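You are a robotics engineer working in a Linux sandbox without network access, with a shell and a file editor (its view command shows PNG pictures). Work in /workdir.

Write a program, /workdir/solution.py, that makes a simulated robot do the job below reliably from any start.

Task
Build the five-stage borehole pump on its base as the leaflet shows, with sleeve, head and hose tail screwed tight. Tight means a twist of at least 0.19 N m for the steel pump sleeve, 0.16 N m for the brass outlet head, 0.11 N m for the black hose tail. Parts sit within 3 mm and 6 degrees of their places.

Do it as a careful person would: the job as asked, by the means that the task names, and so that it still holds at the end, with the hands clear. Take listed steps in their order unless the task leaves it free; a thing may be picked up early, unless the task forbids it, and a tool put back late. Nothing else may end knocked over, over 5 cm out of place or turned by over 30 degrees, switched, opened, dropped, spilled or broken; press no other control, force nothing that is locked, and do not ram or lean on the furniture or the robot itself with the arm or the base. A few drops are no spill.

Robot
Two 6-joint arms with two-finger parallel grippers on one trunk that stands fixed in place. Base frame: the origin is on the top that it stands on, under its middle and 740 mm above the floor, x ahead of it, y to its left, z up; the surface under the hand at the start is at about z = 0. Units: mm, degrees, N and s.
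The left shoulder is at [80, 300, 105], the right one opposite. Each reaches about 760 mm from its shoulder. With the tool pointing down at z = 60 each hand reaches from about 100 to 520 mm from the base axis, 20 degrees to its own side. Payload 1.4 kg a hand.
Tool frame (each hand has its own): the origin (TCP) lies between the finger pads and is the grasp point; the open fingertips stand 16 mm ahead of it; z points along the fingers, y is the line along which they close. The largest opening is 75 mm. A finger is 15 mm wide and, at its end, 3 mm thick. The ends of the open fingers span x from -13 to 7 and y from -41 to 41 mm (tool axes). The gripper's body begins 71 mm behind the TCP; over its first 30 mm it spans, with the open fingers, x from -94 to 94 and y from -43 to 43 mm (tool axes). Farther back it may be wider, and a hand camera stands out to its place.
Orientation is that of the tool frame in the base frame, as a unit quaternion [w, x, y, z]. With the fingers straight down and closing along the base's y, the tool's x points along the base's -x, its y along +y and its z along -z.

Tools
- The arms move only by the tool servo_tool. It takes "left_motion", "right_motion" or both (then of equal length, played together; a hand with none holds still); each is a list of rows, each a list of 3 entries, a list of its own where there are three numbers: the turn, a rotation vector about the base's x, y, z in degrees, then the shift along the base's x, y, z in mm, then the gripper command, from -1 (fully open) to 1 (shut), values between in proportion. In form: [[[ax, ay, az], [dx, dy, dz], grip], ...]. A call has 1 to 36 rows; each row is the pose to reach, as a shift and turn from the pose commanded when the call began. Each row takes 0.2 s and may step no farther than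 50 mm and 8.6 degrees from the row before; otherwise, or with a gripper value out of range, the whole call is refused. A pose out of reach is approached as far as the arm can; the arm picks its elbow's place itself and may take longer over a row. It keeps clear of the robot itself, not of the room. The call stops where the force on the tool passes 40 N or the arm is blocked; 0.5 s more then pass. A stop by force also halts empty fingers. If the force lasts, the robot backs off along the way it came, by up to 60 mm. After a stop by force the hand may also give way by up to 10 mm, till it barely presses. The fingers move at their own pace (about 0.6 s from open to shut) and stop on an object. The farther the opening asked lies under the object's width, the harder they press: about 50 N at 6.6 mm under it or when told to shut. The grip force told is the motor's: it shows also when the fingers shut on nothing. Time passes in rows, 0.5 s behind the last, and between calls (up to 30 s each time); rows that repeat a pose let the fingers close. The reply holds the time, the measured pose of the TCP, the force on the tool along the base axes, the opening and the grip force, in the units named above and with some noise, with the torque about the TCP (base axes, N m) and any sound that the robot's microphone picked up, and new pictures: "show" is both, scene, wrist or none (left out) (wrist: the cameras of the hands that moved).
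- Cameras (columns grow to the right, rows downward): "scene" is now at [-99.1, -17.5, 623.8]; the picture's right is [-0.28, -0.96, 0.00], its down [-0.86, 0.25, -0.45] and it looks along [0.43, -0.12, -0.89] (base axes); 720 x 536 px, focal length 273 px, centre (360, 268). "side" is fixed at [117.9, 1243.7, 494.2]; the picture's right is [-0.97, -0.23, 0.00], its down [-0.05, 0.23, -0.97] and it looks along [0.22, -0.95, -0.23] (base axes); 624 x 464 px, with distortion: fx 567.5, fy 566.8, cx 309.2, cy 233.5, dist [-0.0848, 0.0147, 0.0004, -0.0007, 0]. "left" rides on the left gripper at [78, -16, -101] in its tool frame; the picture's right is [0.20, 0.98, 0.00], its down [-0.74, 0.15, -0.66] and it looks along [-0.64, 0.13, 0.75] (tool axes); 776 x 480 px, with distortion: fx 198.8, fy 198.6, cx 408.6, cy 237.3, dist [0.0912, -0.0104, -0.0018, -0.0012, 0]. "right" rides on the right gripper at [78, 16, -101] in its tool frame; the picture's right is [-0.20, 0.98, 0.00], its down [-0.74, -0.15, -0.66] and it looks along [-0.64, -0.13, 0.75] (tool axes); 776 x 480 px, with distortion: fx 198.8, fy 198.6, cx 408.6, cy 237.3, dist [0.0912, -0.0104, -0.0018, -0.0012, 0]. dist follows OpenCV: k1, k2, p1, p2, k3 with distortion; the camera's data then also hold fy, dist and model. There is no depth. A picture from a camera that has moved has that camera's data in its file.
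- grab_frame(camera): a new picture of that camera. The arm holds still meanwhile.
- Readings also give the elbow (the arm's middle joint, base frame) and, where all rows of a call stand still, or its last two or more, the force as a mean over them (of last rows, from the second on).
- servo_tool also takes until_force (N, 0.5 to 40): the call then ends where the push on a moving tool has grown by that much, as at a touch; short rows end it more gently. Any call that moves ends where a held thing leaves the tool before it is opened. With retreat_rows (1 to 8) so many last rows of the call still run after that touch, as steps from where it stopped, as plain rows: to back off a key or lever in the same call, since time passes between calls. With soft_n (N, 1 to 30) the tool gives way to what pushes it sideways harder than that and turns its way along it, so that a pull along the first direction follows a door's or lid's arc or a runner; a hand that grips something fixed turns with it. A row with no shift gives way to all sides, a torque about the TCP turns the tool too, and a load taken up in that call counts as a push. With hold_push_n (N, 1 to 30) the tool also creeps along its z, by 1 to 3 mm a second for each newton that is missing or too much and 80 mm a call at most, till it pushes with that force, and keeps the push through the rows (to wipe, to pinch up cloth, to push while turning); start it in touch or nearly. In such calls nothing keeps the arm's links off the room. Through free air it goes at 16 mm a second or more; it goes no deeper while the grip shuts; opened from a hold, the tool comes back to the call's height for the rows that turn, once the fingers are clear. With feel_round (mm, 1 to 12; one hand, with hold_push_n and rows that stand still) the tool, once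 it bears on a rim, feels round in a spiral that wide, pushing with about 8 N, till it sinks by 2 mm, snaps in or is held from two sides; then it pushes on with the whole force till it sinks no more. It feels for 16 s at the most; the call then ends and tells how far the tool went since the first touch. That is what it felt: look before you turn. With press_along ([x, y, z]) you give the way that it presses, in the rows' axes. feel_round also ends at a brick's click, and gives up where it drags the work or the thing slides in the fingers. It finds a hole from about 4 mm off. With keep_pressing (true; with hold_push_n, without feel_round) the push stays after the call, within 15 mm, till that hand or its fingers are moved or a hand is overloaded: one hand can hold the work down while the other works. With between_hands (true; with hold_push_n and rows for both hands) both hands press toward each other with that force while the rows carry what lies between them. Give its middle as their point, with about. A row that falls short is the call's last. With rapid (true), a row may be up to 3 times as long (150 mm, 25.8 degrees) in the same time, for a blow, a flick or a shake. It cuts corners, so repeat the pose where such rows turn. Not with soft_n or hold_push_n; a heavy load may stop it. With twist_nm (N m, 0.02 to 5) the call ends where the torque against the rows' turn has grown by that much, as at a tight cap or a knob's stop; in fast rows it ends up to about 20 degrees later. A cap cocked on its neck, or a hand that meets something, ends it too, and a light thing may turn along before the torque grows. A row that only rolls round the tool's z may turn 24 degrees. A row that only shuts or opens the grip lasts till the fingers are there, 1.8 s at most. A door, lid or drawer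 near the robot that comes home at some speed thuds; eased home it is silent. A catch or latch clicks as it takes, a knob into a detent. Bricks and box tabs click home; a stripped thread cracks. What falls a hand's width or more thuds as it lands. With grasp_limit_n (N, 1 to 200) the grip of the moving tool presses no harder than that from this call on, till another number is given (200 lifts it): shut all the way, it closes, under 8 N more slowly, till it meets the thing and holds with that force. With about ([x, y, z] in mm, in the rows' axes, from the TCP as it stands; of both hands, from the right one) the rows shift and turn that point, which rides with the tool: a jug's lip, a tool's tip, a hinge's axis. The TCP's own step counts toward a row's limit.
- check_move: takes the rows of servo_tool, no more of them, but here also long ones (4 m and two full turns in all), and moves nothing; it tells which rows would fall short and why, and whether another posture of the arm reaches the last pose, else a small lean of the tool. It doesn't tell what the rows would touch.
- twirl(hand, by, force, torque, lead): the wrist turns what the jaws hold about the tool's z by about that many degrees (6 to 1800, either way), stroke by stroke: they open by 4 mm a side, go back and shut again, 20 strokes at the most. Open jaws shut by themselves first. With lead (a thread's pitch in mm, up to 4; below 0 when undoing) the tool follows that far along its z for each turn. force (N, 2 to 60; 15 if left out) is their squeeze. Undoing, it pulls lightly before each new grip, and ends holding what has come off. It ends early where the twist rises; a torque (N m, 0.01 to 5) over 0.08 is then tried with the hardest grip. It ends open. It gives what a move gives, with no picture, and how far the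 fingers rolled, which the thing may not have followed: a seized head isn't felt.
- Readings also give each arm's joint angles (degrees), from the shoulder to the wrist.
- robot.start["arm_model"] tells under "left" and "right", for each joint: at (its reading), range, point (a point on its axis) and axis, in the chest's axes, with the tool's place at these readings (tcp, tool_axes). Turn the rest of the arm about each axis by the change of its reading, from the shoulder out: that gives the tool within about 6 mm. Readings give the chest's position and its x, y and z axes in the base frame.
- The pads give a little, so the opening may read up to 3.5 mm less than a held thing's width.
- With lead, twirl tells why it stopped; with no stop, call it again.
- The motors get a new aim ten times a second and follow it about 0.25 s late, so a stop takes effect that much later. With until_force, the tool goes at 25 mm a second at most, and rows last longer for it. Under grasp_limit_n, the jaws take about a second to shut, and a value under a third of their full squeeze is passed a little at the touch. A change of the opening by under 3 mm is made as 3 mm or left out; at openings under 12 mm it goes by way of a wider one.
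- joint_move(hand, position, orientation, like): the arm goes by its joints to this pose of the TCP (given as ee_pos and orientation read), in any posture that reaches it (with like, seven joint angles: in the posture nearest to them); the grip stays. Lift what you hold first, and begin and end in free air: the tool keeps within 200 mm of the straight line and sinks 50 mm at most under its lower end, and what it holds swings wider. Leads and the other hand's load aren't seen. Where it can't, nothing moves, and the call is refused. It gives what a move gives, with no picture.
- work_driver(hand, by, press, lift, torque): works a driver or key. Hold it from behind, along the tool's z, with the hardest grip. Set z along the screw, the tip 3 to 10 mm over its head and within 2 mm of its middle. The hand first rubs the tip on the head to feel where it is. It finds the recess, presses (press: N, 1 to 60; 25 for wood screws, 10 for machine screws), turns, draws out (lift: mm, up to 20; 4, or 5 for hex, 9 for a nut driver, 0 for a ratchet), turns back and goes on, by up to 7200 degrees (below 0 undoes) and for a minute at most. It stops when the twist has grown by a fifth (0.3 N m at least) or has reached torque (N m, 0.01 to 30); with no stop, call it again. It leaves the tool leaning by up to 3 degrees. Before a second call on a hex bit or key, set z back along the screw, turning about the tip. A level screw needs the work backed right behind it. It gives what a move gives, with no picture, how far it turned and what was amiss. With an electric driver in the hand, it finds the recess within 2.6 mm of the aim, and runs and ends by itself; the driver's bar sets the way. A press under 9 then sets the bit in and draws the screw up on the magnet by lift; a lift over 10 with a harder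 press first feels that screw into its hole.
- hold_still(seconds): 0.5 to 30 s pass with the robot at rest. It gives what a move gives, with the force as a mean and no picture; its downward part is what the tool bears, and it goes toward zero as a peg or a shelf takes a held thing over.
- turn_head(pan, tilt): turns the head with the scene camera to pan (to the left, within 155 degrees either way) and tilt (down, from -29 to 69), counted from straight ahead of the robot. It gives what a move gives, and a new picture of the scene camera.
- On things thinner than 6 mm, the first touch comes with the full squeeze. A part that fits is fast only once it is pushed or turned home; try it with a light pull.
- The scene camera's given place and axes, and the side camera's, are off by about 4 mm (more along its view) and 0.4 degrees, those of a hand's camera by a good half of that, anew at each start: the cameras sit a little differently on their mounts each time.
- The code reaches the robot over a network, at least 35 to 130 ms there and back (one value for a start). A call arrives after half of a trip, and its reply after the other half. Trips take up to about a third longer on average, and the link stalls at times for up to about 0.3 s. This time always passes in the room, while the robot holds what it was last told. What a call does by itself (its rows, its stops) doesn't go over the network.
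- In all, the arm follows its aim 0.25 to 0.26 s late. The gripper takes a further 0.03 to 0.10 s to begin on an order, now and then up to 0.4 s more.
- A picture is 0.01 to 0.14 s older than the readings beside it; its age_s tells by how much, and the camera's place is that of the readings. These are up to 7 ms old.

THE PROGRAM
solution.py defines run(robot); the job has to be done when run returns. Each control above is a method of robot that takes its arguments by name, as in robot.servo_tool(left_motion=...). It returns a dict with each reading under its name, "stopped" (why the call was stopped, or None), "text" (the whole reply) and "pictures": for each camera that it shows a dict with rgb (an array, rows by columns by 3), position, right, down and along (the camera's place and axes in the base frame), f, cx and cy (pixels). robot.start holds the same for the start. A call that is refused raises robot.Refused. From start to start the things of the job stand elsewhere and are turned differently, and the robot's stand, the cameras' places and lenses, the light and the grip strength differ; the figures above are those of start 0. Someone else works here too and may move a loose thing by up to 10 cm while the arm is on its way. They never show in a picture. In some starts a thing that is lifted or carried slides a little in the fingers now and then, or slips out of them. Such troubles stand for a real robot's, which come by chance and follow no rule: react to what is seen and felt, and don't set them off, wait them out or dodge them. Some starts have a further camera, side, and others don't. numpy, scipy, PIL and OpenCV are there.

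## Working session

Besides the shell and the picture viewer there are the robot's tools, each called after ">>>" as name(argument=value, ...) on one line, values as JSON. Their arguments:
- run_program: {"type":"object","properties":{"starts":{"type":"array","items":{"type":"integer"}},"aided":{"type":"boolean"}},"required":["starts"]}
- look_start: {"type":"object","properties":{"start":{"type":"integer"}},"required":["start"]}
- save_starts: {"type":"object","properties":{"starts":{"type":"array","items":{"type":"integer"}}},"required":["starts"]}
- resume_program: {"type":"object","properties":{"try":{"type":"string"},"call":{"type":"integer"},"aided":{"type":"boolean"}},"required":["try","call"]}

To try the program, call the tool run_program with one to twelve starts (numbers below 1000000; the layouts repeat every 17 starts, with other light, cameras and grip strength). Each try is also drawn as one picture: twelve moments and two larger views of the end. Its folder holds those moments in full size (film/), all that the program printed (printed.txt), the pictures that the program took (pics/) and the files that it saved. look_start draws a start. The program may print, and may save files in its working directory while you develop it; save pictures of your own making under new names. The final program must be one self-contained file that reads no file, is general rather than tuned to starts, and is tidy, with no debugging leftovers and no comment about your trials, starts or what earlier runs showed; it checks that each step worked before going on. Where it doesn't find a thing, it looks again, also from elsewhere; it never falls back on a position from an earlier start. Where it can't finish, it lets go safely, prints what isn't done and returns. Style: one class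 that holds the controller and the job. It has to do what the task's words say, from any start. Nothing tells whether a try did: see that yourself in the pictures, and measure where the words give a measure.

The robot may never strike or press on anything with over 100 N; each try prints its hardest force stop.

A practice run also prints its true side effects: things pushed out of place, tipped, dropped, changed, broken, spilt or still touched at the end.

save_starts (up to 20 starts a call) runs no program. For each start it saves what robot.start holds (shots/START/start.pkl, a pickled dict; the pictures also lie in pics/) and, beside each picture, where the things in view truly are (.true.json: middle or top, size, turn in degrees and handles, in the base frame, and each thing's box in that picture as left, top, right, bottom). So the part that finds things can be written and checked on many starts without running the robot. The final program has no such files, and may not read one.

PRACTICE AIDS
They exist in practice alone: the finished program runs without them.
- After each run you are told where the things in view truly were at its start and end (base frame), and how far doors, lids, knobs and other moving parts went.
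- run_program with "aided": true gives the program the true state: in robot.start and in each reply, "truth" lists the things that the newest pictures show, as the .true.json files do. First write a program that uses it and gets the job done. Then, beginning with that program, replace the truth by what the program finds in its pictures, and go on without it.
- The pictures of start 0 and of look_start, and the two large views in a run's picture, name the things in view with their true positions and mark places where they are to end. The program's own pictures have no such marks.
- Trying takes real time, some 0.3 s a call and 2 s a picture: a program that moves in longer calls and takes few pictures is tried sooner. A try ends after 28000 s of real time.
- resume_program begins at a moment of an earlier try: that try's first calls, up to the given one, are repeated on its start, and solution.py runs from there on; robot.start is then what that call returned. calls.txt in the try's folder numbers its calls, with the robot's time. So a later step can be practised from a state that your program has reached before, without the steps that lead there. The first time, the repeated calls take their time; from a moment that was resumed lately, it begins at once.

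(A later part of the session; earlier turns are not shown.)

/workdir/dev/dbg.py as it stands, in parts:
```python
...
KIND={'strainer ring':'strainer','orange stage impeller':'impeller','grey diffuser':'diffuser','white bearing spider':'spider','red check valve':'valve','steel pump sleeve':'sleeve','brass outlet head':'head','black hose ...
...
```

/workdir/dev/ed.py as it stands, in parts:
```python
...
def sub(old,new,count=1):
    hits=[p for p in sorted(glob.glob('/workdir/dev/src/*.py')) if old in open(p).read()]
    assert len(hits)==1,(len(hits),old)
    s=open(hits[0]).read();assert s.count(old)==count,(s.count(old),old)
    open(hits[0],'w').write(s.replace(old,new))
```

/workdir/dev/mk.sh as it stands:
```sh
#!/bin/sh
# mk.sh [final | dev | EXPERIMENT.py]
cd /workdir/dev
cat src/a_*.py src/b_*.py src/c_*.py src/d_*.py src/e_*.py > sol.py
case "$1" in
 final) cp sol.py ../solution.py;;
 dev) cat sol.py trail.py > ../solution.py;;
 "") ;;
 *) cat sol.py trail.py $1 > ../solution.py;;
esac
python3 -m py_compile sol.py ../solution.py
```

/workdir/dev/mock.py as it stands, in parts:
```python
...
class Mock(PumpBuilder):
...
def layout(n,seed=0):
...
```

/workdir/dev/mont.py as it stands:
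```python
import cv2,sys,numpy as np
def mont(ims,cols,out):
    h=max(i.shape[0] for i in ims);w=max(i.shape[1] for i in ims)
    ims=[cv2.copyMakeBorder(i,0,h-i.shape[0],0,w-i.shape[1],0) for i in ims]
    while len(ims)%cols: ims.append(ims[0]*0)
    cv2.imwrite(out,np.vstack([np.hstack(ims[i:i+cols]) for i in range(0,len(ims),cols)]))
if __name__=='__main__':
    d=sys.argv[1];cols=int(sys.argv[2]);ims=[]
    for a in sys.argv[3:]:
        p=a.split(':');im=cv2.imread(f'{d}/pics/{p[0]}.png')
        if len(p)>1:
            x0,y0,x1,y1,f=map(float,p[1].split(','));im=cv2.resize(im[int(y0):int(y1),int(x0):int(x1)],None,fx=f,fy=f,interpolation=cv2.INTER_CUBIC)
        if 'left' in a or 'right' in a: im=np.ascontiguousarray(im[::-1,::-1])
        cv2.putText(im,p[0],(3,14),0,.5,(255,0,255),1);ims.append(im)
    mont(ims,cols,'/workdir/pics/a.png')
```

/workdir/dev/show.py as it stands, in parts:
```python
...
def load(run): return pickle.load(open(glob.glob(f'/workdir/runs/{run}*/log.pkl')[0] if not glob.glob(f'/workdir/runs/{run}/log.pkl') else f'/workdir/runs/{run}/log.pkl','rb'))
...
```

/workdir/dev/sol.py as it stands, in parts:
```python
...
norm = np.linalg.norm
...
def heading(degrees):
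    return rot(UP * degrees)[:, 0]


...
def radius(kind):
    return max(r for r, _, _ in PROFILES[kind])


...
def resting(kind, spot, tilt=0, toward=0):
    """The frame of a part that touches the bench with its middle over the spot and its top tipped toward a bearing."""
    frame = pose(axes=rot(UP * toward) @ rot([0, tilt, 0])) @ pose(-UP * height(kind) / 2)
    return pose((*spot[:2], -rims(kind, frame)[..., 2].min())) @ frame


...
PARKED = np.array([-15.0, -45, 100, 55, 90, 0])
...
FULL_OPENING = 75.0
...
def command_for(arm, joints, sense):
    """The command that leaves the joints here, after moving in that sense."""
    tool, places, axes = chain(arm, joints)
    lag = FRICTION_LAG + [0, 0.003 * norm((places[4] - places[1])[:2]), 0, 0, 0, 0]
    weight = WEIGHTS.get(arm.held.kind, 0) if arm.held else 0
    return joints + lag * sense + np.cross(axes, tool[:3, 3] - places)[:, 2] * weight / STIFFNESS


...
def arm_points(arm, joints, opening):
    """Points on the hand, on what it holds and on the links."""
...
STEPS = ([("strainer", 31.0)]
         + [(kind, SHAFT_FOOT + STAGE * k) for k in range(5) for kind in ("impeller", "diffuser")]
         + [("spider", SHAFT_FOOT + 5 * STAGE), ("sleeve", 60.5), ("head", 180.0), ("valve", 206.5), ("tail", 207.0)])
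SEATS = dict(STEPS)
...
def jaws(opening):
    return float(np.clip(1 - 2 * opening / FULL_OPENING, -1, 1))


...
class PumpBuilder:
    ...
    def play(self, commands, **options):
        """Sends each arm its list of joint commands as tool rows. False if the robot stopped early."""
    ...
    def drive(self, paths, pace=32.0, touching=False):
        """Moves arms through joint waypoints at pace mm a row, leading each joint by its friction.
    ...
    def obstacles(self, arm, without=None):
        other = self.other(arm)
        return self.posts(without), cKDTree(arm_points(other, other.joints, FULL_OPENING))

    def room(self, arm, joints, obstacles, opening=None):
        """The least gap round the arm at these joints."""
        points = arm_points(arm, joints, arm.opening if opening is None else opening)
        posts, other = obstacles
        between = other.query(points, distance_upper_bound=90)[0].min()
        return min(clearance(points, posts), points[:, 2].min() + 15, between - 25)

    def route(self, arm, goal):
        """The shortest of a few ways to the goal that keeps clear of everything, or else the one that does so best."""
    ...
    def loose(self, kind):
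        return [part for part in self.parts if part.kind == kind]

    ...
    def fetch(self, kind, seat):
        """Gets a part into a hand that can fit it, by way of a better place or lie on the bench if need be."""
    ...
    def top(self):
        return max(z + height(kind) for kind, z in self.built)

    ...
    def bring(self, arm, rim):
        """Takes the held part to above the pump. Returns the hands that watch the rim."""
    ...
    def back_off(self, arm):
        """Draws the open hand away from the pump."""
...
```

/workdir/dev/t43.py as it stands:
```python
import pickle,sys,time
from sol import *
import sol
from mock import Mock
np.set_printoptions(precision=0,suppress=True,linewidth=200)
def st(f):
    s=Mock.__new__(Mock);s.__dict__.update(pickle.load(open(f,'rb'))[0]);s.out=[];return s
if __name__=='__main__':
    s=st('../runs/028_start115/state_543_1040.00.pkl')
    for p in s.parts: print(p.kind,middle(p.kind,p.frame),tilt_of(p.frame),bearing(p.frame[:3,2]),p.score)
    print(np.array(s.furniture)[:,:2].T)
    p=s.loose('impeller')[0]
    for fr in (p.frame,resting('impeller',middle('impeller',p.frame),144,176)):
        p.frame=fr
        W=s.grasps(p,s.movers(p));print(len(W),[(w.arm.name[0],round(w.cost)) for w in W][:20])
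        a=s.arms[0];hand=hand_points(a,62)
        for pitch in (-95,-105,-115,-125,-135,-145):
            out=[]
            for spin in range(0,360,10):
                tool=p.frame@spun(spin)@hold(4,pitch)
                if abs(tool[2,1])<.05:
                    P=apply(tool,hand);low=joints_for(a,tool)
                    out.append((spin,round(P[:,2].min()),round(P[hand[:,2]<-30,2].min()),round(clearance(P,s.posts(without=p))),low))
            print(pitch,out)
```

```bash
cd /workdir/dev; cat > t87.py <<'EOF'
"""t87.py SEED LAYOUTS: mock job, printing routes that come close"""
from mock import *
def least(s,arm,path):
    ob=s.obstacles(arm);last=arm.joints;R=[]
    for g in path:
        R+=[s.room(arm,j,ob,arm.opening if arm.held else 75) for j in np.linspace(last,g,int(abs(g-last).max()/2)+2)[1:]];last=g
    return min(R),s.room(arm,arm.joints,ob,arm.opening if arm.held else 75),R[-1]
def travel(s,arm,goal):
    t=time.process_time();r=s.route(arm,goal);path=r[0] if isinstance(r,tuple) else r;t=time.process_time()-t
    m,a,b=least(s,arm,path);s.N+=1;s.T+=t
    if m<6: s.out.append(f'ROUTE[{sys._getframe(1).f_code.co_name} {m:.0f} ends {a:.0f} {b:.0f} {t:.1f}s]')
    arm.joints=goal;arm.opening=arm.opening if arm.held else 75;return True
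Mock.travel=travel;Mock.N=0;Mock.T=0
if __name__=='__main__':
  for n in map(int,sys.argv[2:]):
    s=layout(n,int(sys.argv[1]));t=time.time()
    try:
        for kind,seat in STEPS:
            if not s.loose(kind): s.built.append((kind,seat));continue
            a=s.fetch(kind,seat);a.opening=a.held.width
            try: s.bring(a,s.top())
            except RuntimeError as e: s.out.append('ERR '+str(e))
            a.held=None;a.opening=75;s.built.append((kind,seat));s.back_off(a)
    except RuntimeError as e: s.out.append('ERROR '+str(e))
    O=s.out
    print(n,round(time.time()-t),s.N,round(s.T),*[o for o,p in zip(O,O[1:]+['']) if o[0] in 'RE>' or p[:1]=='R' or o[3:4]==':' and int(o.split('/')[1])>55],flush=True)
EOF
export OMP_NUM_THREADS=1; (timeout 560 python3 t87.py 0 0 1 2 3 4 5 6 7 8 > /tmp/a0.txt 2>&1 & timeout 560 python3 t87.py 0 16 15 14 13 12 11 10 9 > /tmp/a1.txt 2>&1; wait); cat /tmp/a0.txt /tmp/a1.txt
```

```text
0 225 78 42
1 273 78 44 imp:l40/37 ROUTE[pick 1 ends 123 1 1.0s]
16 186 81 38 val:r5/100 ROUTE[pick -10 ends 122 2 11.2s] ROUTE[set_down -1 ends 8 65 1.3s] >[ 420. -360.]t0(4s)
Traceback (most recent call last):
  File "/workdir/dev/t87.py", line 16, in <module>
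    s=layout(n,int(sys.argv[1]));t=time.time()
  File "/workdir/dev/mock.py", line 37, in layout
    F=np.array(find_furniture(PumpBuilder.look(s))[1]);F=F[(F[:,0]<640)&(F[:,0]>540)&(abs(F[:,1])<400)];x0=np.percentile(F[:,0],30)
                                                                                                           ~~~~~~~~~~~~~^^^^^^^^^^^
IndexError: index -1 is out of bounds for axis 0 with size 0
```

```bash
cd /workdir/dev; python3 - <<'EOF'
from ed import sub
sub('''# Joint moves that lift the hand, as a way round what stands on the bench.
DETOURS = np.array([(0, 0, 0, 0, 0, 0), (0, -7, 0, 0, 0, 0), (0, -15, 0, 0, 0, 0), (0, -25, 20, 0, 0, 0),
                    (0, -28, 0, 0, 0, 0), (0, -45, 25, 0, 0, 0)], float)
''','''LEANING = 10.0  # N on the hand, beyond which it has met something
# Moves of the first three joints that lift the hand, as a way round what stands on the bench.
DETOURS = np.array([(0, 0, 0), (0, -7, 0), (0, -15, 0), (0, -25, 20), (0, -28, 0), (0, -45, 25),
                    (0, -7, -20), (12, -7, 0), (-12, -7, 0)]) @ np.eye(3, 6)
''')
sub('''            if abs(miss).max() > 4:
                arm.aim, done = command_for(arm, arm.joints, 0), False
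            else:
                arm.aim = arm.aim - (0.7 * miss - 0.5 * np.clip(miss, -0.35, 0.35)) * (sense != 0)
''','''            if norm(arm.force) > LEANING:
                done = False
            elif abs(miss).max() > 4:
                arm.aim, done = command_for(arm, arm.joints, 0), False
            else:
                arm.aim = arm.aim - (0.7 * miss - 0.5 * np.clip(miss, -0.35, 0.35)) * (sense != 0)
''')
sub('''    def room(self, arm, joints, obstacles, opening=None):
        """The least gap round the arm at these joints."""
        points = arm_points(arm, joints, arm.opening if opening is None else opening)
''','''    def room(self, arm, joints, obstacles, opening=None):
        """The least gap round the arm at these joints."""
        points = arm_points(arm, joints, opening or (arm.opening if arm.held else FULL_OPENING))
''')
sub('''        """The shortest of a few ways to the goal that keeps clear of everything, or else the one that does so best."""
        obstacles, start = self.obstacles(arm), arm.joints
        ends = [(end, self.room(arm, end, obstacles) - 1) for end in (start, goal)]
''','''        """The shortest of a few ways to the goal that keeps clear of everything, or else the one that does so best.

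        Returns its waypoints and about how much room it lacks.
        """
        obstacles, start = self.obstacles(arm), arm.joints
        ends = [(end, self.room(arm, end, obstacles) - 1) for end in (start, goal)]
        tighter_first = 1 if ends[0][1] < ends[1][1] else -1
''')
sub('''            for joints in (joints for leg in steps for joints in leg):
''','''            for joints in [joints for leg in steps for joints in leg][::tighter_first]:
''')
sub('''        return path or [goal]

    def travel(self, arm, goal):
        """Moves to the goal, going on once more if the arm falls short. False if it doesn't get there."""
        return any(self.drive([(arm, self.route(arm, goal))]) for _ in range(2))
''','''        return path or [goal], least ** 0.25

    def travel(self, arm, goal):
        """Moves to the goal, going on once more if the arm falls short in free air. False if it doesn't get there."""
        for _ in range(2):
            if self.drive([(arm, self.route(arm, goal)[0])]):
                return True
            if norm(arm.force) > LEANING:
                self.ease(arm)
                break
        return False
''')
sub('''    def set_jaws(self, arm, opening, **options):
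        """Eases the joints where they stand and moves the fingers."""
        arm.grip = jaws(opening)
        self.play([(arm, [command_for(arm, arm.joints, 0)] * (5 if options else 3))], **options)
''','''    def ease(self, arm, **options):
        """Takes the strain off the joints where they stand."""
        self.play([(arm, [command_for(arm, arm.joints, 0)] * (5 if options else 3))], **options)

    def set_jaws(self, arm, opening, **options):
        arm.grip = jaws(opening)
        self.ease(arm, **options)
''')
sub('''                room = min(self.room(arm, joints, obstacles, opening) for joints in (low, high))
''','''                room = min(self.room(arm, low, obstacles, opening), self.room(arm, high, obstacles, FULL_OPENING))
''')
sub('''        """The easiest grasp, with a liking for parts that the pump will be in the way of as it grows."""
        def cost(way):
            beyond = way.part.frame[:2, 3] - self.base[:2, 3]
            return way.cost - 40 * (beyond[0] > 20 and norm(beyond) < 210)

        return min(ways, key=cost, default=None)
''','''        """The easiest grasp with a clear way to it, with a liking for parts that the growing pump will hide."""
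        def cost(way):
            beyond = way.part.frame[:2, 3] - self.base[:2, 3]
            return way.cost - 40 * (beyond[0] > 20 and norm(beyond) < 210)

        best, least = None, np.inf
        for way in sorted(ways, key=cost)[:15]:
            if cost(way) < least and (total := cost(way) + 2 * self.route(way.arm, way.high)[1]) < least:
                best, least = way, total
        return best
''')
EOF
sh mk.sh; cat > t88.py <<'EOF'
"""t88.py RUN STATECALL KIND: a part at places round the pump"""
from t87 import *
from t43 import st
f=glob.glob(f'../runs/{sys.argv[1]}/state_{sys.argv[2]}_*')[0];kind=sys.argv[3]
for r,b in [(68,0),(68,50),(68,-50),(85,-20),(85,25),(110,0),(110,-40),(110,40),(75,100),(75,-100),(75,180),(150,10)]:
    s=st(f);s.bare0=s.bare.copy();s.parts=[SimpleNamespace(kind=kind,frame=resting(kind,s.base[:3,3]+(r+radius(kind)-10)*heading(b)),score=3)]
    for a in s.arms: a.joints=PARKED.copy();a.opening=75
    t=time.process_time()
    try: s.fetch(kind,SEATS[kind])
    except RuntimeError as e: s.out.append('ERR '+str(e))
    print(r,b,*s.out,f'{time.process_time()-t:.0f}s',flush=True)
EOF
export OMP_NUM_THREADS=1; mkdir -p /tmp/oldsol; cat old/src_9/[a-e]_*.py > /tmp/oldsol/sol.py; cp t87.py t88.py t43.py mock.py dbg.py mont.py /tmp/oldsol/ 2>/dev/null; (timeout 550 python3 t88.py 042_start424 1205 valve > /tmp/a0.txt 2>&1 & PYTHONPATH=/tmp/oldsol:/workdir/dev timeout 550 python3 /tmp/oldsol/t88.py 042_start424 1205 valve > /tmp/a1.txt 2>&1; wait); echo new; cat /tmp/a0.txt; echo old; cat /tmp/a1.txt
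```

```text
new
68 0 val:r5/103 >[ 420. -360.]t0(7s) val:r40/18 27s
68 50 val:l48/87 ROUTE[pick 3 ends 120 3 0.2s] 6s
68 -50 val:r40/76 ROUTE[pick 3 ends 122 3 0.4s] 6s
85 -20 val:r15/88 >[ 420. -360.]t0(4s) val:r40/18 15s
85 25 val:r15/84 >[ 420. -360.]t0(6s) val:r40/18 21s
110 0 val:r40/40 3s
110 -40 val:r40/33 2s
110 40 val:l48/45 2s
75 100 val:l48/55 2s
75 -100 val:r40/44 2s
75 180 val:r40/39 6s
150 10 val:r34/49 7s
old
Traceback (most recent call last):
  File "/tmp/oldsol/t88.py", line 2, in <module>
    from t87 import *
  File "/tmp/oldsol/t87.py", line 2, in <module>
    from mock import *
  File "/tmp/oldsol/mock.py", line 2, in <module>
    from sol import *
  File "/tmp/oldsol/sol.py", line 7, in <module>
    import cv2
ModuleNotFoundError: No module named 'cv2'
```

```bash
cd /workdir/dev; cat > t89.py <<'EOF'
from show import *
import collections
H=collections.Counter()
for d in sorted(glob.glob('../runs/04[02]_start*')):
    run=d.split('/')[-1];L=load(run);out=[]
    for i,(name,k,o) in enumerate(L['calls']):
        if name!='servo_tool': continue
        for a in('left','right'):
            if a+'_motion' in k:
                F=norm(o[a+'_force']);H[int(F)]+=1
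                p=np.array(o[a+'_ee_pos']);base=L['views'][-1]['base'][:3,3];far=norm((p-base)[:2])
                if F>8 and (far>35): out.append(f"{i+1}{a[0]}:{F:.0f}N n{len(k[a+'_motion'])} d{far:.0f} z{p[2]:.0f} g{k[a+'_motion'][-1][2]:.1f}")
    print(run,' | '.join(out))
print(sorted(H.items()))
EOF
OMP_NUM_THREADS=1 python3 t89.py
```

```text
040_start398 
040_start399 
040_start400 
040_start401 1426l:8N n6 d320 z54 g1.0 | 1427l:16N n9 d325 z51 g1.0
040_start402 
040_start403 
040_start404 
040_start405 
040_start406 394r:12N n6 d304 z25 g1.0
040_start407 966r:9N n6 d164 z30 g1.0
040_start408 
040_start409 
042_start391 
042_start392 
042_start393 
042_start394 
042_start395 
042_start396 
042_start397 
042_start415 
042_start418 
042_start420 
042_start423 381r:13N n6 d335 z27 g1.0
042_start424 1211r:33N n18 d104 z142 g-1.0
[(0, 3606), (1, 8508), (2, 5072), (3, 1358), (4, 495), (5, 208), (6, 92), (7, 49), (8, 42), (9, 24), (10, 15), (11, 5), (12, 2), (13, 2), (14, 4), (15, 2), (18, 2), (33, 1)]
```

```bash
cd /workdir/dev; cat > t90.py <<'EOF'
from show import *
import collections,re,os
H=collections.defaultdict(list)
for d in sorted(glob.glob('../runs/04[02]_start*')+glob.glob('../runs/03[467]_start*')):
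    run=d.split('/')[-1]
    try: L=load(run)
    except Exception: continue
    marks=[(int(m.group(1)),m.group(2)) for m in (re.match(r'\[(\d+) .*===== (.*)',l) for l in open(d+'/out.txt')) if m]
    for i,(name,k,o) in enumerate(L['calls']):
        if name!='servo_tool': continue
        for a in('left','right'):
            if a+'_motion' in k:
                F=np.array(o[a+'_force']);p=np.array(o[a+'_ee_pos'])
                if norm(F)>9.5:
                    m=[x[1] for x in marks if x[0]<=i][-1].strip();r=k[a+'_motion'][-1]
                    H[m].append(f"{run[1:3]}_{run[-3:]}:{i+1} F{F.round().astype(int).tolist()} z{p[2]:.0f} dz{r[1][2]:.0f} turn{norm(r[0]):.0f}")
for m,x in H.items():
    print(m,len(x))
    for y in x[:(3 if 'tighten' in m else 14)]: print('    ',y)
EOF
OMP_NUM_THREADS=1 python3 t90.py
```

```text
2 diffuser 33
     34_362:122 F[-4, -4, 9] z90 dz-18 turn1
     34_362:132 F[-2, -5, 9] z92 dz-34 turn2
     34_362:136 F[-5, -5, 9] z90 dz-32 turn1
     34_362:140 F[-4, -3, 9] z92 dz-24 turn2
     34_362:144 F[-6, -5, 9] z91 dz-42 turn2
     34_362:148 F[-5, -5, 8] z91 dz-24 turn1
     34_362:158 F[-6, -5, 8] z91 dz-34 turn2
     34_362:166 F[-5, -4, 8] z92 dz-25 turn1
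     34_362:183 F[-3, -4, 10] z92 dz-19 turn1
     34_362:190 F[-4, -3, 11] z94 dz-32 turn1
     34_367:123 F[-5, 4, 7] z81 dz-17 turn1
     36_376:131 F[-6, -4, 8] z88 dz-35 turn3
     36_379:137 F[-3, -3, 10] z92 dz-37 turn4
     36_387:130 F[-4, -4, 10] z109 dz-26 turn1
12 sleeve 11
     34_362:597 F[-6, 5, 7] z156 dz-13 turn0
     36_379:806 F[4, 5, -8] z126 dz32 turn10
     36_390:736 F[-6, 8, -1] z152 dz5 turn0
     37_205:604 F[0, 0, 14] z66 dz28 turn1
     37_209:722 F[-8, -6, 8] z143 dz-21 turn0
     37_212:611 F[0, -9, -4] z238 dz202 turn124
     40_406:786 F[5, -8, -2] z144 dz-48 turn2
     40_406:798 F[4, -7, -6] z125 dz34 turn9
     40_406:799 F[5, -9, -1] z123 dz-33 turn1
     40_406:801 F[5, -10, 1] z123 dz-48 turn2
     42_397:784 F[9, -11, -6] z134 dz24 turn9
13 head  REVERSED 33
     34_365:668 F[2, 5, -10] z187 dz28 turn21
     34_367:709 F[0, 6, -7] z179 dz20 turn101
     34_367:710 F[5, 2, -11] z176 dz20 turn21
     34_372:1606 F[-2, 6, -8] z182 dz18 turn101
     34_372:1607 F[5, 7, -15] z186 dz20 turn21
     34_373:681 F[-5, 2, -9] z180 dz15 turn101
     34_373:682 F[1, 6, -13] z182 dz22 turn21
     36_379:741 F[1, 5, -8] z177 dz24 turn21
     36_384:666 F[2, 7, -8] z178 dz20 turn101
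     36_384:667 F[6, 0, -12] z175 dz20 turn21
     36_389:683 F[-4, 6, -12] z182 dz18 turn101
     36_389:684 F[5, 7, -15] z185 dz21 turn21
     36_390:677 F[1, 7, -12] z181 dz22 turn21
     37_212:1259 F[0, 5, -9] z186 dz28 turn21
4 diffuser 6
     34_367:189 F[-2, 3, 9] z105 dz-30 turn2
     34_367:190 F[-4, 2, 9] z105 dz-2 turn1
     36_378:187 F[-2, -1, 10] z123 dz-27 turn2
     42_418:196 F[-4, 2, 8] z102 dz-2 turn0
     42_420:193 F[-4, -3, 8] z126 dz-25 turn2
     42_420:194 F[-4, -3, 8] z126 dz-2 turn0
5 impeller 4
     34_367:228 F[-2, -4, 13] z178 dz-28 turn3
     36_386:243 F[-5, 4, 12] z179 dz-22 turn2
     36_387:230 F[-3, 3, 9] z192 dz-31 turn3
     36_387:231 F[-4, 3, 8] z192 dz0 turn11
3 impeller 8
     34_368:154 F[-5, 2, 11] z125 dz-5 turn0
     34_368:160 F[-5, 0, 10] z124 dz-33 turn1
     34_368:162 F[-4, 1, 9] z124 dz-33 turn1
     34_368:164 F[-5, 1, 8] z125 dz-24 turn0
     36_379:170 F[-4, -2, 11] z121 dz-13 turn1
     37_215:153 F[-3, 3, 8] z112 dz-18 turn2
     40_401:166 F[-3, 1, 9] z106 dz-14 turn0
     40_404:158 F[-4, -2, 9] z189 dz-7 turn5
1 impeller 9
     34_370:95 F[-5, -1, 9] z180 dz-16 turn3
     36_384:97 F[-5, 2, 9] z87 dz-28 turn1
     36_389:85 F[-2, -2, 13] z183 dz-21 turn2
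     37_207:105 F[-4, -3, 9] z200 dz-28 turn2
     40_398:85 F[-5, 2, 10] z180 dz-21 turn2
     40_401:87 F[-4, 3, 9] z178 dz-26 turn2
     40_401:88 F[-6, 3, 8] z179 dz1 turn12
     42_396:94 F[-2, -2, 10] z182 dz-29 turn2
     42_423:87 F[-2, -2, 10] z171 dz-28 turn2
14 valve 2
     34_370:838 F[18, 17, -12] z246 dz11 turn1
     42_424:1211 F[6, -14, 30] z142 dz-293 turn93
6 diffuser 4
     34_372:248 F[-4, -2, 9] z138 dz-2 turn0
     36_388:256 F[-5, -4, 9] z152 dz-21 turn1
     42_392:260 F[-3, -3, 8] z149 dz-2 turn1
     42_394:263 F[-4, -2, 9] z146 dz-37 turn2
7 impeller 3
     34_372:287 F[-5, -1, 11] z185 dz-22 turn2
     36_379:311 F[-2, -4, 11] z175 dz-24 turn2
     40_404:285 F[-6, 2, 13] z178 dz-22 turn3
8 diffuser 1
     36_388:325 F[-3, 2, 9] z160 dz-39 turn4
10 diffuser 8
     36_389:367 F[2, 2, 11] z26 dz-16 turn1
     37_205:417 F[-1, 1, 11] z23 dz-18 turn1
     37_205:481 F[-1, -2, 10] z16 dz-16 turn1
     37_206:429 F[2, -1, 10] z33 dz0 turn0
     37_207:469 F[-9, -2, 21] z87 dz-49 turn3
     37_213:453 F[-1, -2, 11] z18 dz-17 turn1
     40_406:394 F[2, 1, 11] z25 dz-17 turn1
     42_423:381 F[2, 2, 13] z27 dz-17 turn2
9 impeller 4
     37_206:376 F[-3, -3, 9] z184 dz-28 turn2
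     37_208:445 F[-4, 0, 10] z22 dz-17 turn0
     37_209:561 F[-1, 6, 8] z63 dz-13 turn2
     37_209:562 F[-1, 6, 9] z63 dz-2 turn2
16 tighten 1
     40_401:1427 F[-7, -2, 14] z51 dz-24 turn1
```

```bash
cd /workdir/dev; cat mk.sh; wc -l src/*; cat src/c_arm.py
```

```text
#!/bin/sh
# mk.sh [final | dev | EXPERIMENT.py]
cd /workdir/dev
cat src/a_*.py src/b_*.py src/c_*.py src/d_*.py src/e_*.py > sol.py
case "$1" in
 final) cp sol.py ../solution.py;;
 dev) cat sol.py trail.py > ../solution.py;;
 "") ;;
 *) cat sol.py trail.py $1 > ../solution.py;;
esac
python3 -m py_compile sol.py ../solution.py
   248 src/a_geometry.py
   321 src/b_vision.py
   155 src/c_arm.py
   693 src/d_job.py
   533 src/e_job.py
  1950 total
# ---------------------------------------------------------------- the arms

FRICTION_LAG = np.array([0.36, 0.06, 0.97, 1.08, 0.75, 0.64])  # degrees that each unloaded joint trails its command
STIFFNESS = np.radians([80, 80, 80, 10, 10, 10]) * 1000  # N mm a degree
PARKED = np.array([-15.0, -45, 100, 55, 90, 0])
PAD = np.array([1.0, 0, 8])  # where the pads take hold, in the tool frame
FULL_OPENING = 75.0

# A finger's outline as the hand's camera sees it: x, thickness, z.
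FINGER_EDGE = np.array([(-30.7, 0.6, -16), (-15.2, -0.2, 2.1), (-3.9, -0.2, 14.2), (5.9, 0, 14.7),
                        (6.9, 2.3, 14.3), (7.05, 7.1, -12.8), (7.2, 12.05, -25.3)])
FINGER_KNEE = np.vstack([box([7.2], [0, 7.2], [-13]), box([-31], [0, 7.2], [-16])])
FINGER_BLOCKS = (np.vstack([box([7, -4], [0, 2.5], [14.7]), box([-15], [0], [2]), FINGER_KNEE]),
                 np.vstack([FINGER_KNEE, box([7.5, -45], [0, 24], [-50]), box([7.5, -94], [0, 24], [-62])]))
BODY_BLOCKS = (box([-94, -48, -2], [-68, -23, 23, 68], [-62, -100]), box([-74, -14], [-30, 30], [-100, -150, -200]))
BALL = unit(box([-1, 0, 1], [-1, 0, 1], [-1, 0, 1]))


def make_arm(name, start):
    model = start["arm_model"][name]
    chest = pose(start["chest position"], Rotation.from_matrix(np.transpose(start["chest axes"])).as_matrix())
    real = norm(model["axis"], axis=1) > 0.5
    tool = pose(model["tcp"], Rotation.from_matrix(np.transpose(model["tool_axes"])).as_matrix())
    arm = SimpleNamespace(name=name, real=real, zero=np.array(model["at"])[real], tool=chest @ tool,
                          limits=np.array(model["range"])[real], points=apply(chest, np.array(model["point"])[real]),
                          axes=unit(np.array(model["axis"])[real]) @ chest[:3, :3].T,
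                          offsets=np.zeros(6), shift=np.zeros(3), sights=[],
                          local=np.zeros(3), grip=-1.0, held=None)
    read_arm(arm, start)
    arm.aim = arm.joints.copy()
    arm.mount = inv(chain(arm, arm.joints)[0]) @ make_view(start["pictures"][name]).frame
    return arm


def read_arm(arm, reply):
    """Takes the joint angles from the tool's pose, which is told more finely than they are."""
    angles = np.array(reply[arm.name + "_joint angles"])[arm.real]
    axes = Rotation.from_quat(np.roll(reply[arm.name + "_orientation"], -1)).as_matrix()
    exact = solve(arm, pose(reply[arm.name + "_ee_pos"], axes), angles)
    arm.joints = angles if exact is None or abs(exact - angles).max() > 1 else exact
    arm.opening = reply[arm.name + "_opening"]
    arm.force, arm.moment = np.array(reply[arm.name + "_force"]), np.array(reply[arm.name + "_moment"])


def chain(arm, joints):
    """The tool's frame, and each joint's place and axis, by the arm's own model."""
    frame, places, axes = np.eye(4), [], []
    for point, axis, turn in zip(arm.points, arm.axes, joints - arm.zero):
        places.append(frame[:3, :3] @ point + frame[:3, 3])
        axes.append(frame[:3, :3] @ axis)
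        turned = rot(axis * turn)
        frame = frame @ pose(point - turned @ point, turned)
    return frame @ arm.tool, np.array(places), np.array(axes)


def solve(arm, target, joints):
    for _ in range(20):
        tool, places, axes = chain(arm, joints)
        error = np.r_[target[:3, 3] - tool[:3, 3], 200 * cv2.Rodrigues(target[:3, :3] @ tool[:3, :3].T)[0][:, 0]]
        if norm(error) < 0.03:
            return joints
        slopes = np.c_[np.cross(axes, tool[:3, 3] - places), 200 * axes].T
        step = np.degrees(np.linalg.solve(slopes.T @ slopes + 25 * np.eye(6), slopes.T @ error))
        joints = joints + step * min(1, 30 / abs(step).max())
    return None


def tool_at(arm, joints=None):
    """Where the tool truly is at these readings."""
    return pose(arm.shift + arm.local) @ chain(arm, (arm.joints if joints is None else joints) + arm.offsets)[0]


def joints_for(arm, target, near=None, margin=4.0):
    """The readings at which the tool is truly at the target, or None if it is out of reach."""
    if near is None:
        wrist = apply(target, (-44, 0, -166)) - arm.points[0]
        if not 60 < norm(wrist[:2]) < 600:
            return None
        near = np.array([bearing(wrist) * np.sign(arm.axes[0][2]), 10, 100, 30, 90, 0])
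    joints = solve(arm, pose(-arm.shift - arm.local) @ target, near + arm.offsets)
    if joints is None:
        return None
    joints = joints - arm.offsets
    inside = (joints > arm.limits[:, 0] + margin).all() and (joints < arm.limits[:, 1] - margin).all()
    return joints if inside and joints[2] > 20 + margin else None


def command_for(arm, joints, sense):
    """The command that leaves the joints here, after moving in that sense."""
    tool, places, axes = chain(arm, joints)
    lag = FRICTION_LAG + [0, 0.003 * norm((places[4] - places[1])[:2]), 0, 0, 0, 0]
    weight = WEIGHTS.get(arm.held.kind, 0) if arm.held else 0
    return joints + lag * sense + np.cross(axes, tool[:3, 3] - places)[:, 2] * weight / STIFFNESS


def calibrate(arm):
    """Fits the joints' offsets to where the hand's camera was found to be."""
    def misfit(guess):
        arm.offsets, arm.shift = guess[:6], np.r_[guess[6:], 0]
        errors = [root @ offset(seen, tool_at(arm, joints) @ arm.mount @ anchor)
                  for joints, anchor, seen, root in arm.sights]
        return np.r_[np.concatenate(errors), guess / [1.5, 1.5, 1.5, 4, 4, 4, 10, 10]]

    misfit(least_squares(misfit, np.r_[arm.offsets, arm.shift[:2]], loss="soft_l1", f_scale=2).x)


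def hand_blocks(arm, opening):
    """Convex blocks that make up the hand, in the tool frame; the camera and its stalk come last."""
    fingers = [block * [1, side, 1] + [0, side * opening / 2, 0] for block in FINGER_BLOCKS for side in (-1, 1)]
    camera = apply(arm.mount, box([-14, 14], [-14, 14], [-32, 4]))
    stalk = np.vstack([apply(arm.mount, box([-6, 6], [-6, 6], [-20])), box([-20], [-8, 8], [-135, -115])])
    return fingers + list(BODY_BLOCKS) + [camera, stalk]


def link_blocks(arm):
    """Blocks round the arm's foot and links, in the base frame."""
    places = chain(arm, arm.joints + arm.offsets)[1] + arm.shift
    foot = places[0] * [1, 1, 0]
    links = [np.vstack([first + 48 * BALL, last + 48 * BALL]) for first, last in zip(places, places[1:])]
    return links + [foot + box([-42, 42], [-105, 105], [0, 20])]


def arm_points(arm, joints, opening):
    """Points on the hand, on what it holds and on the links."""
    tool, places, axes = chain(arm, joints + arm.offsets)
    motor = places[4] + 25 * axes[4] * np.sign(axes[4] @ (places[4] - places[5]))
    spine = [*np.linspace(places[2], places[3], 4), motor]
    points = [apply(tool, hand_points(arm, opening))] + [place + 43 * BALL for place in spine]
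    if arm.held:
        points.append(rims(arm.held.kind, tool @ arm.held.frame)[:, ::3].reshape(-1, 3))
    return np.vstack(points) + arm.shift


def filled(block):
    """The block's corners and points between them."""
    return np.vstack([block[:, None] * share + block * (1 - share) for share in (0, 0.25, 0.5)]).reshape(-1, 3)


@lru_cache(None)
def sparse(corners):
    points = filled(np.reshape(corners, (-1, 3)))
    return np.vstack([np.reshape(corners, (-1, 3)), points[np.unique(points // 22, axis=0, return_index=True)[1]]])


def hand_points(arm, opening):
    return np.vstack([sparse(tuple(block.ravel())) for block in hand_blocks(arm, round(opening))])


def clearance(points, posts):
    """The least gap between the points and upright posts, given as x, y, radius, top."""
    beside = norm(points[:, None, :2] - posts[:, :2], axis=2) - posts[:, 2]
    above = points[:, 2:] - posts[:, 3]
    return np.where((beside > 0) & (above > 0), np.hypot(beside, above), np.maximum(beside, above)).min()
```

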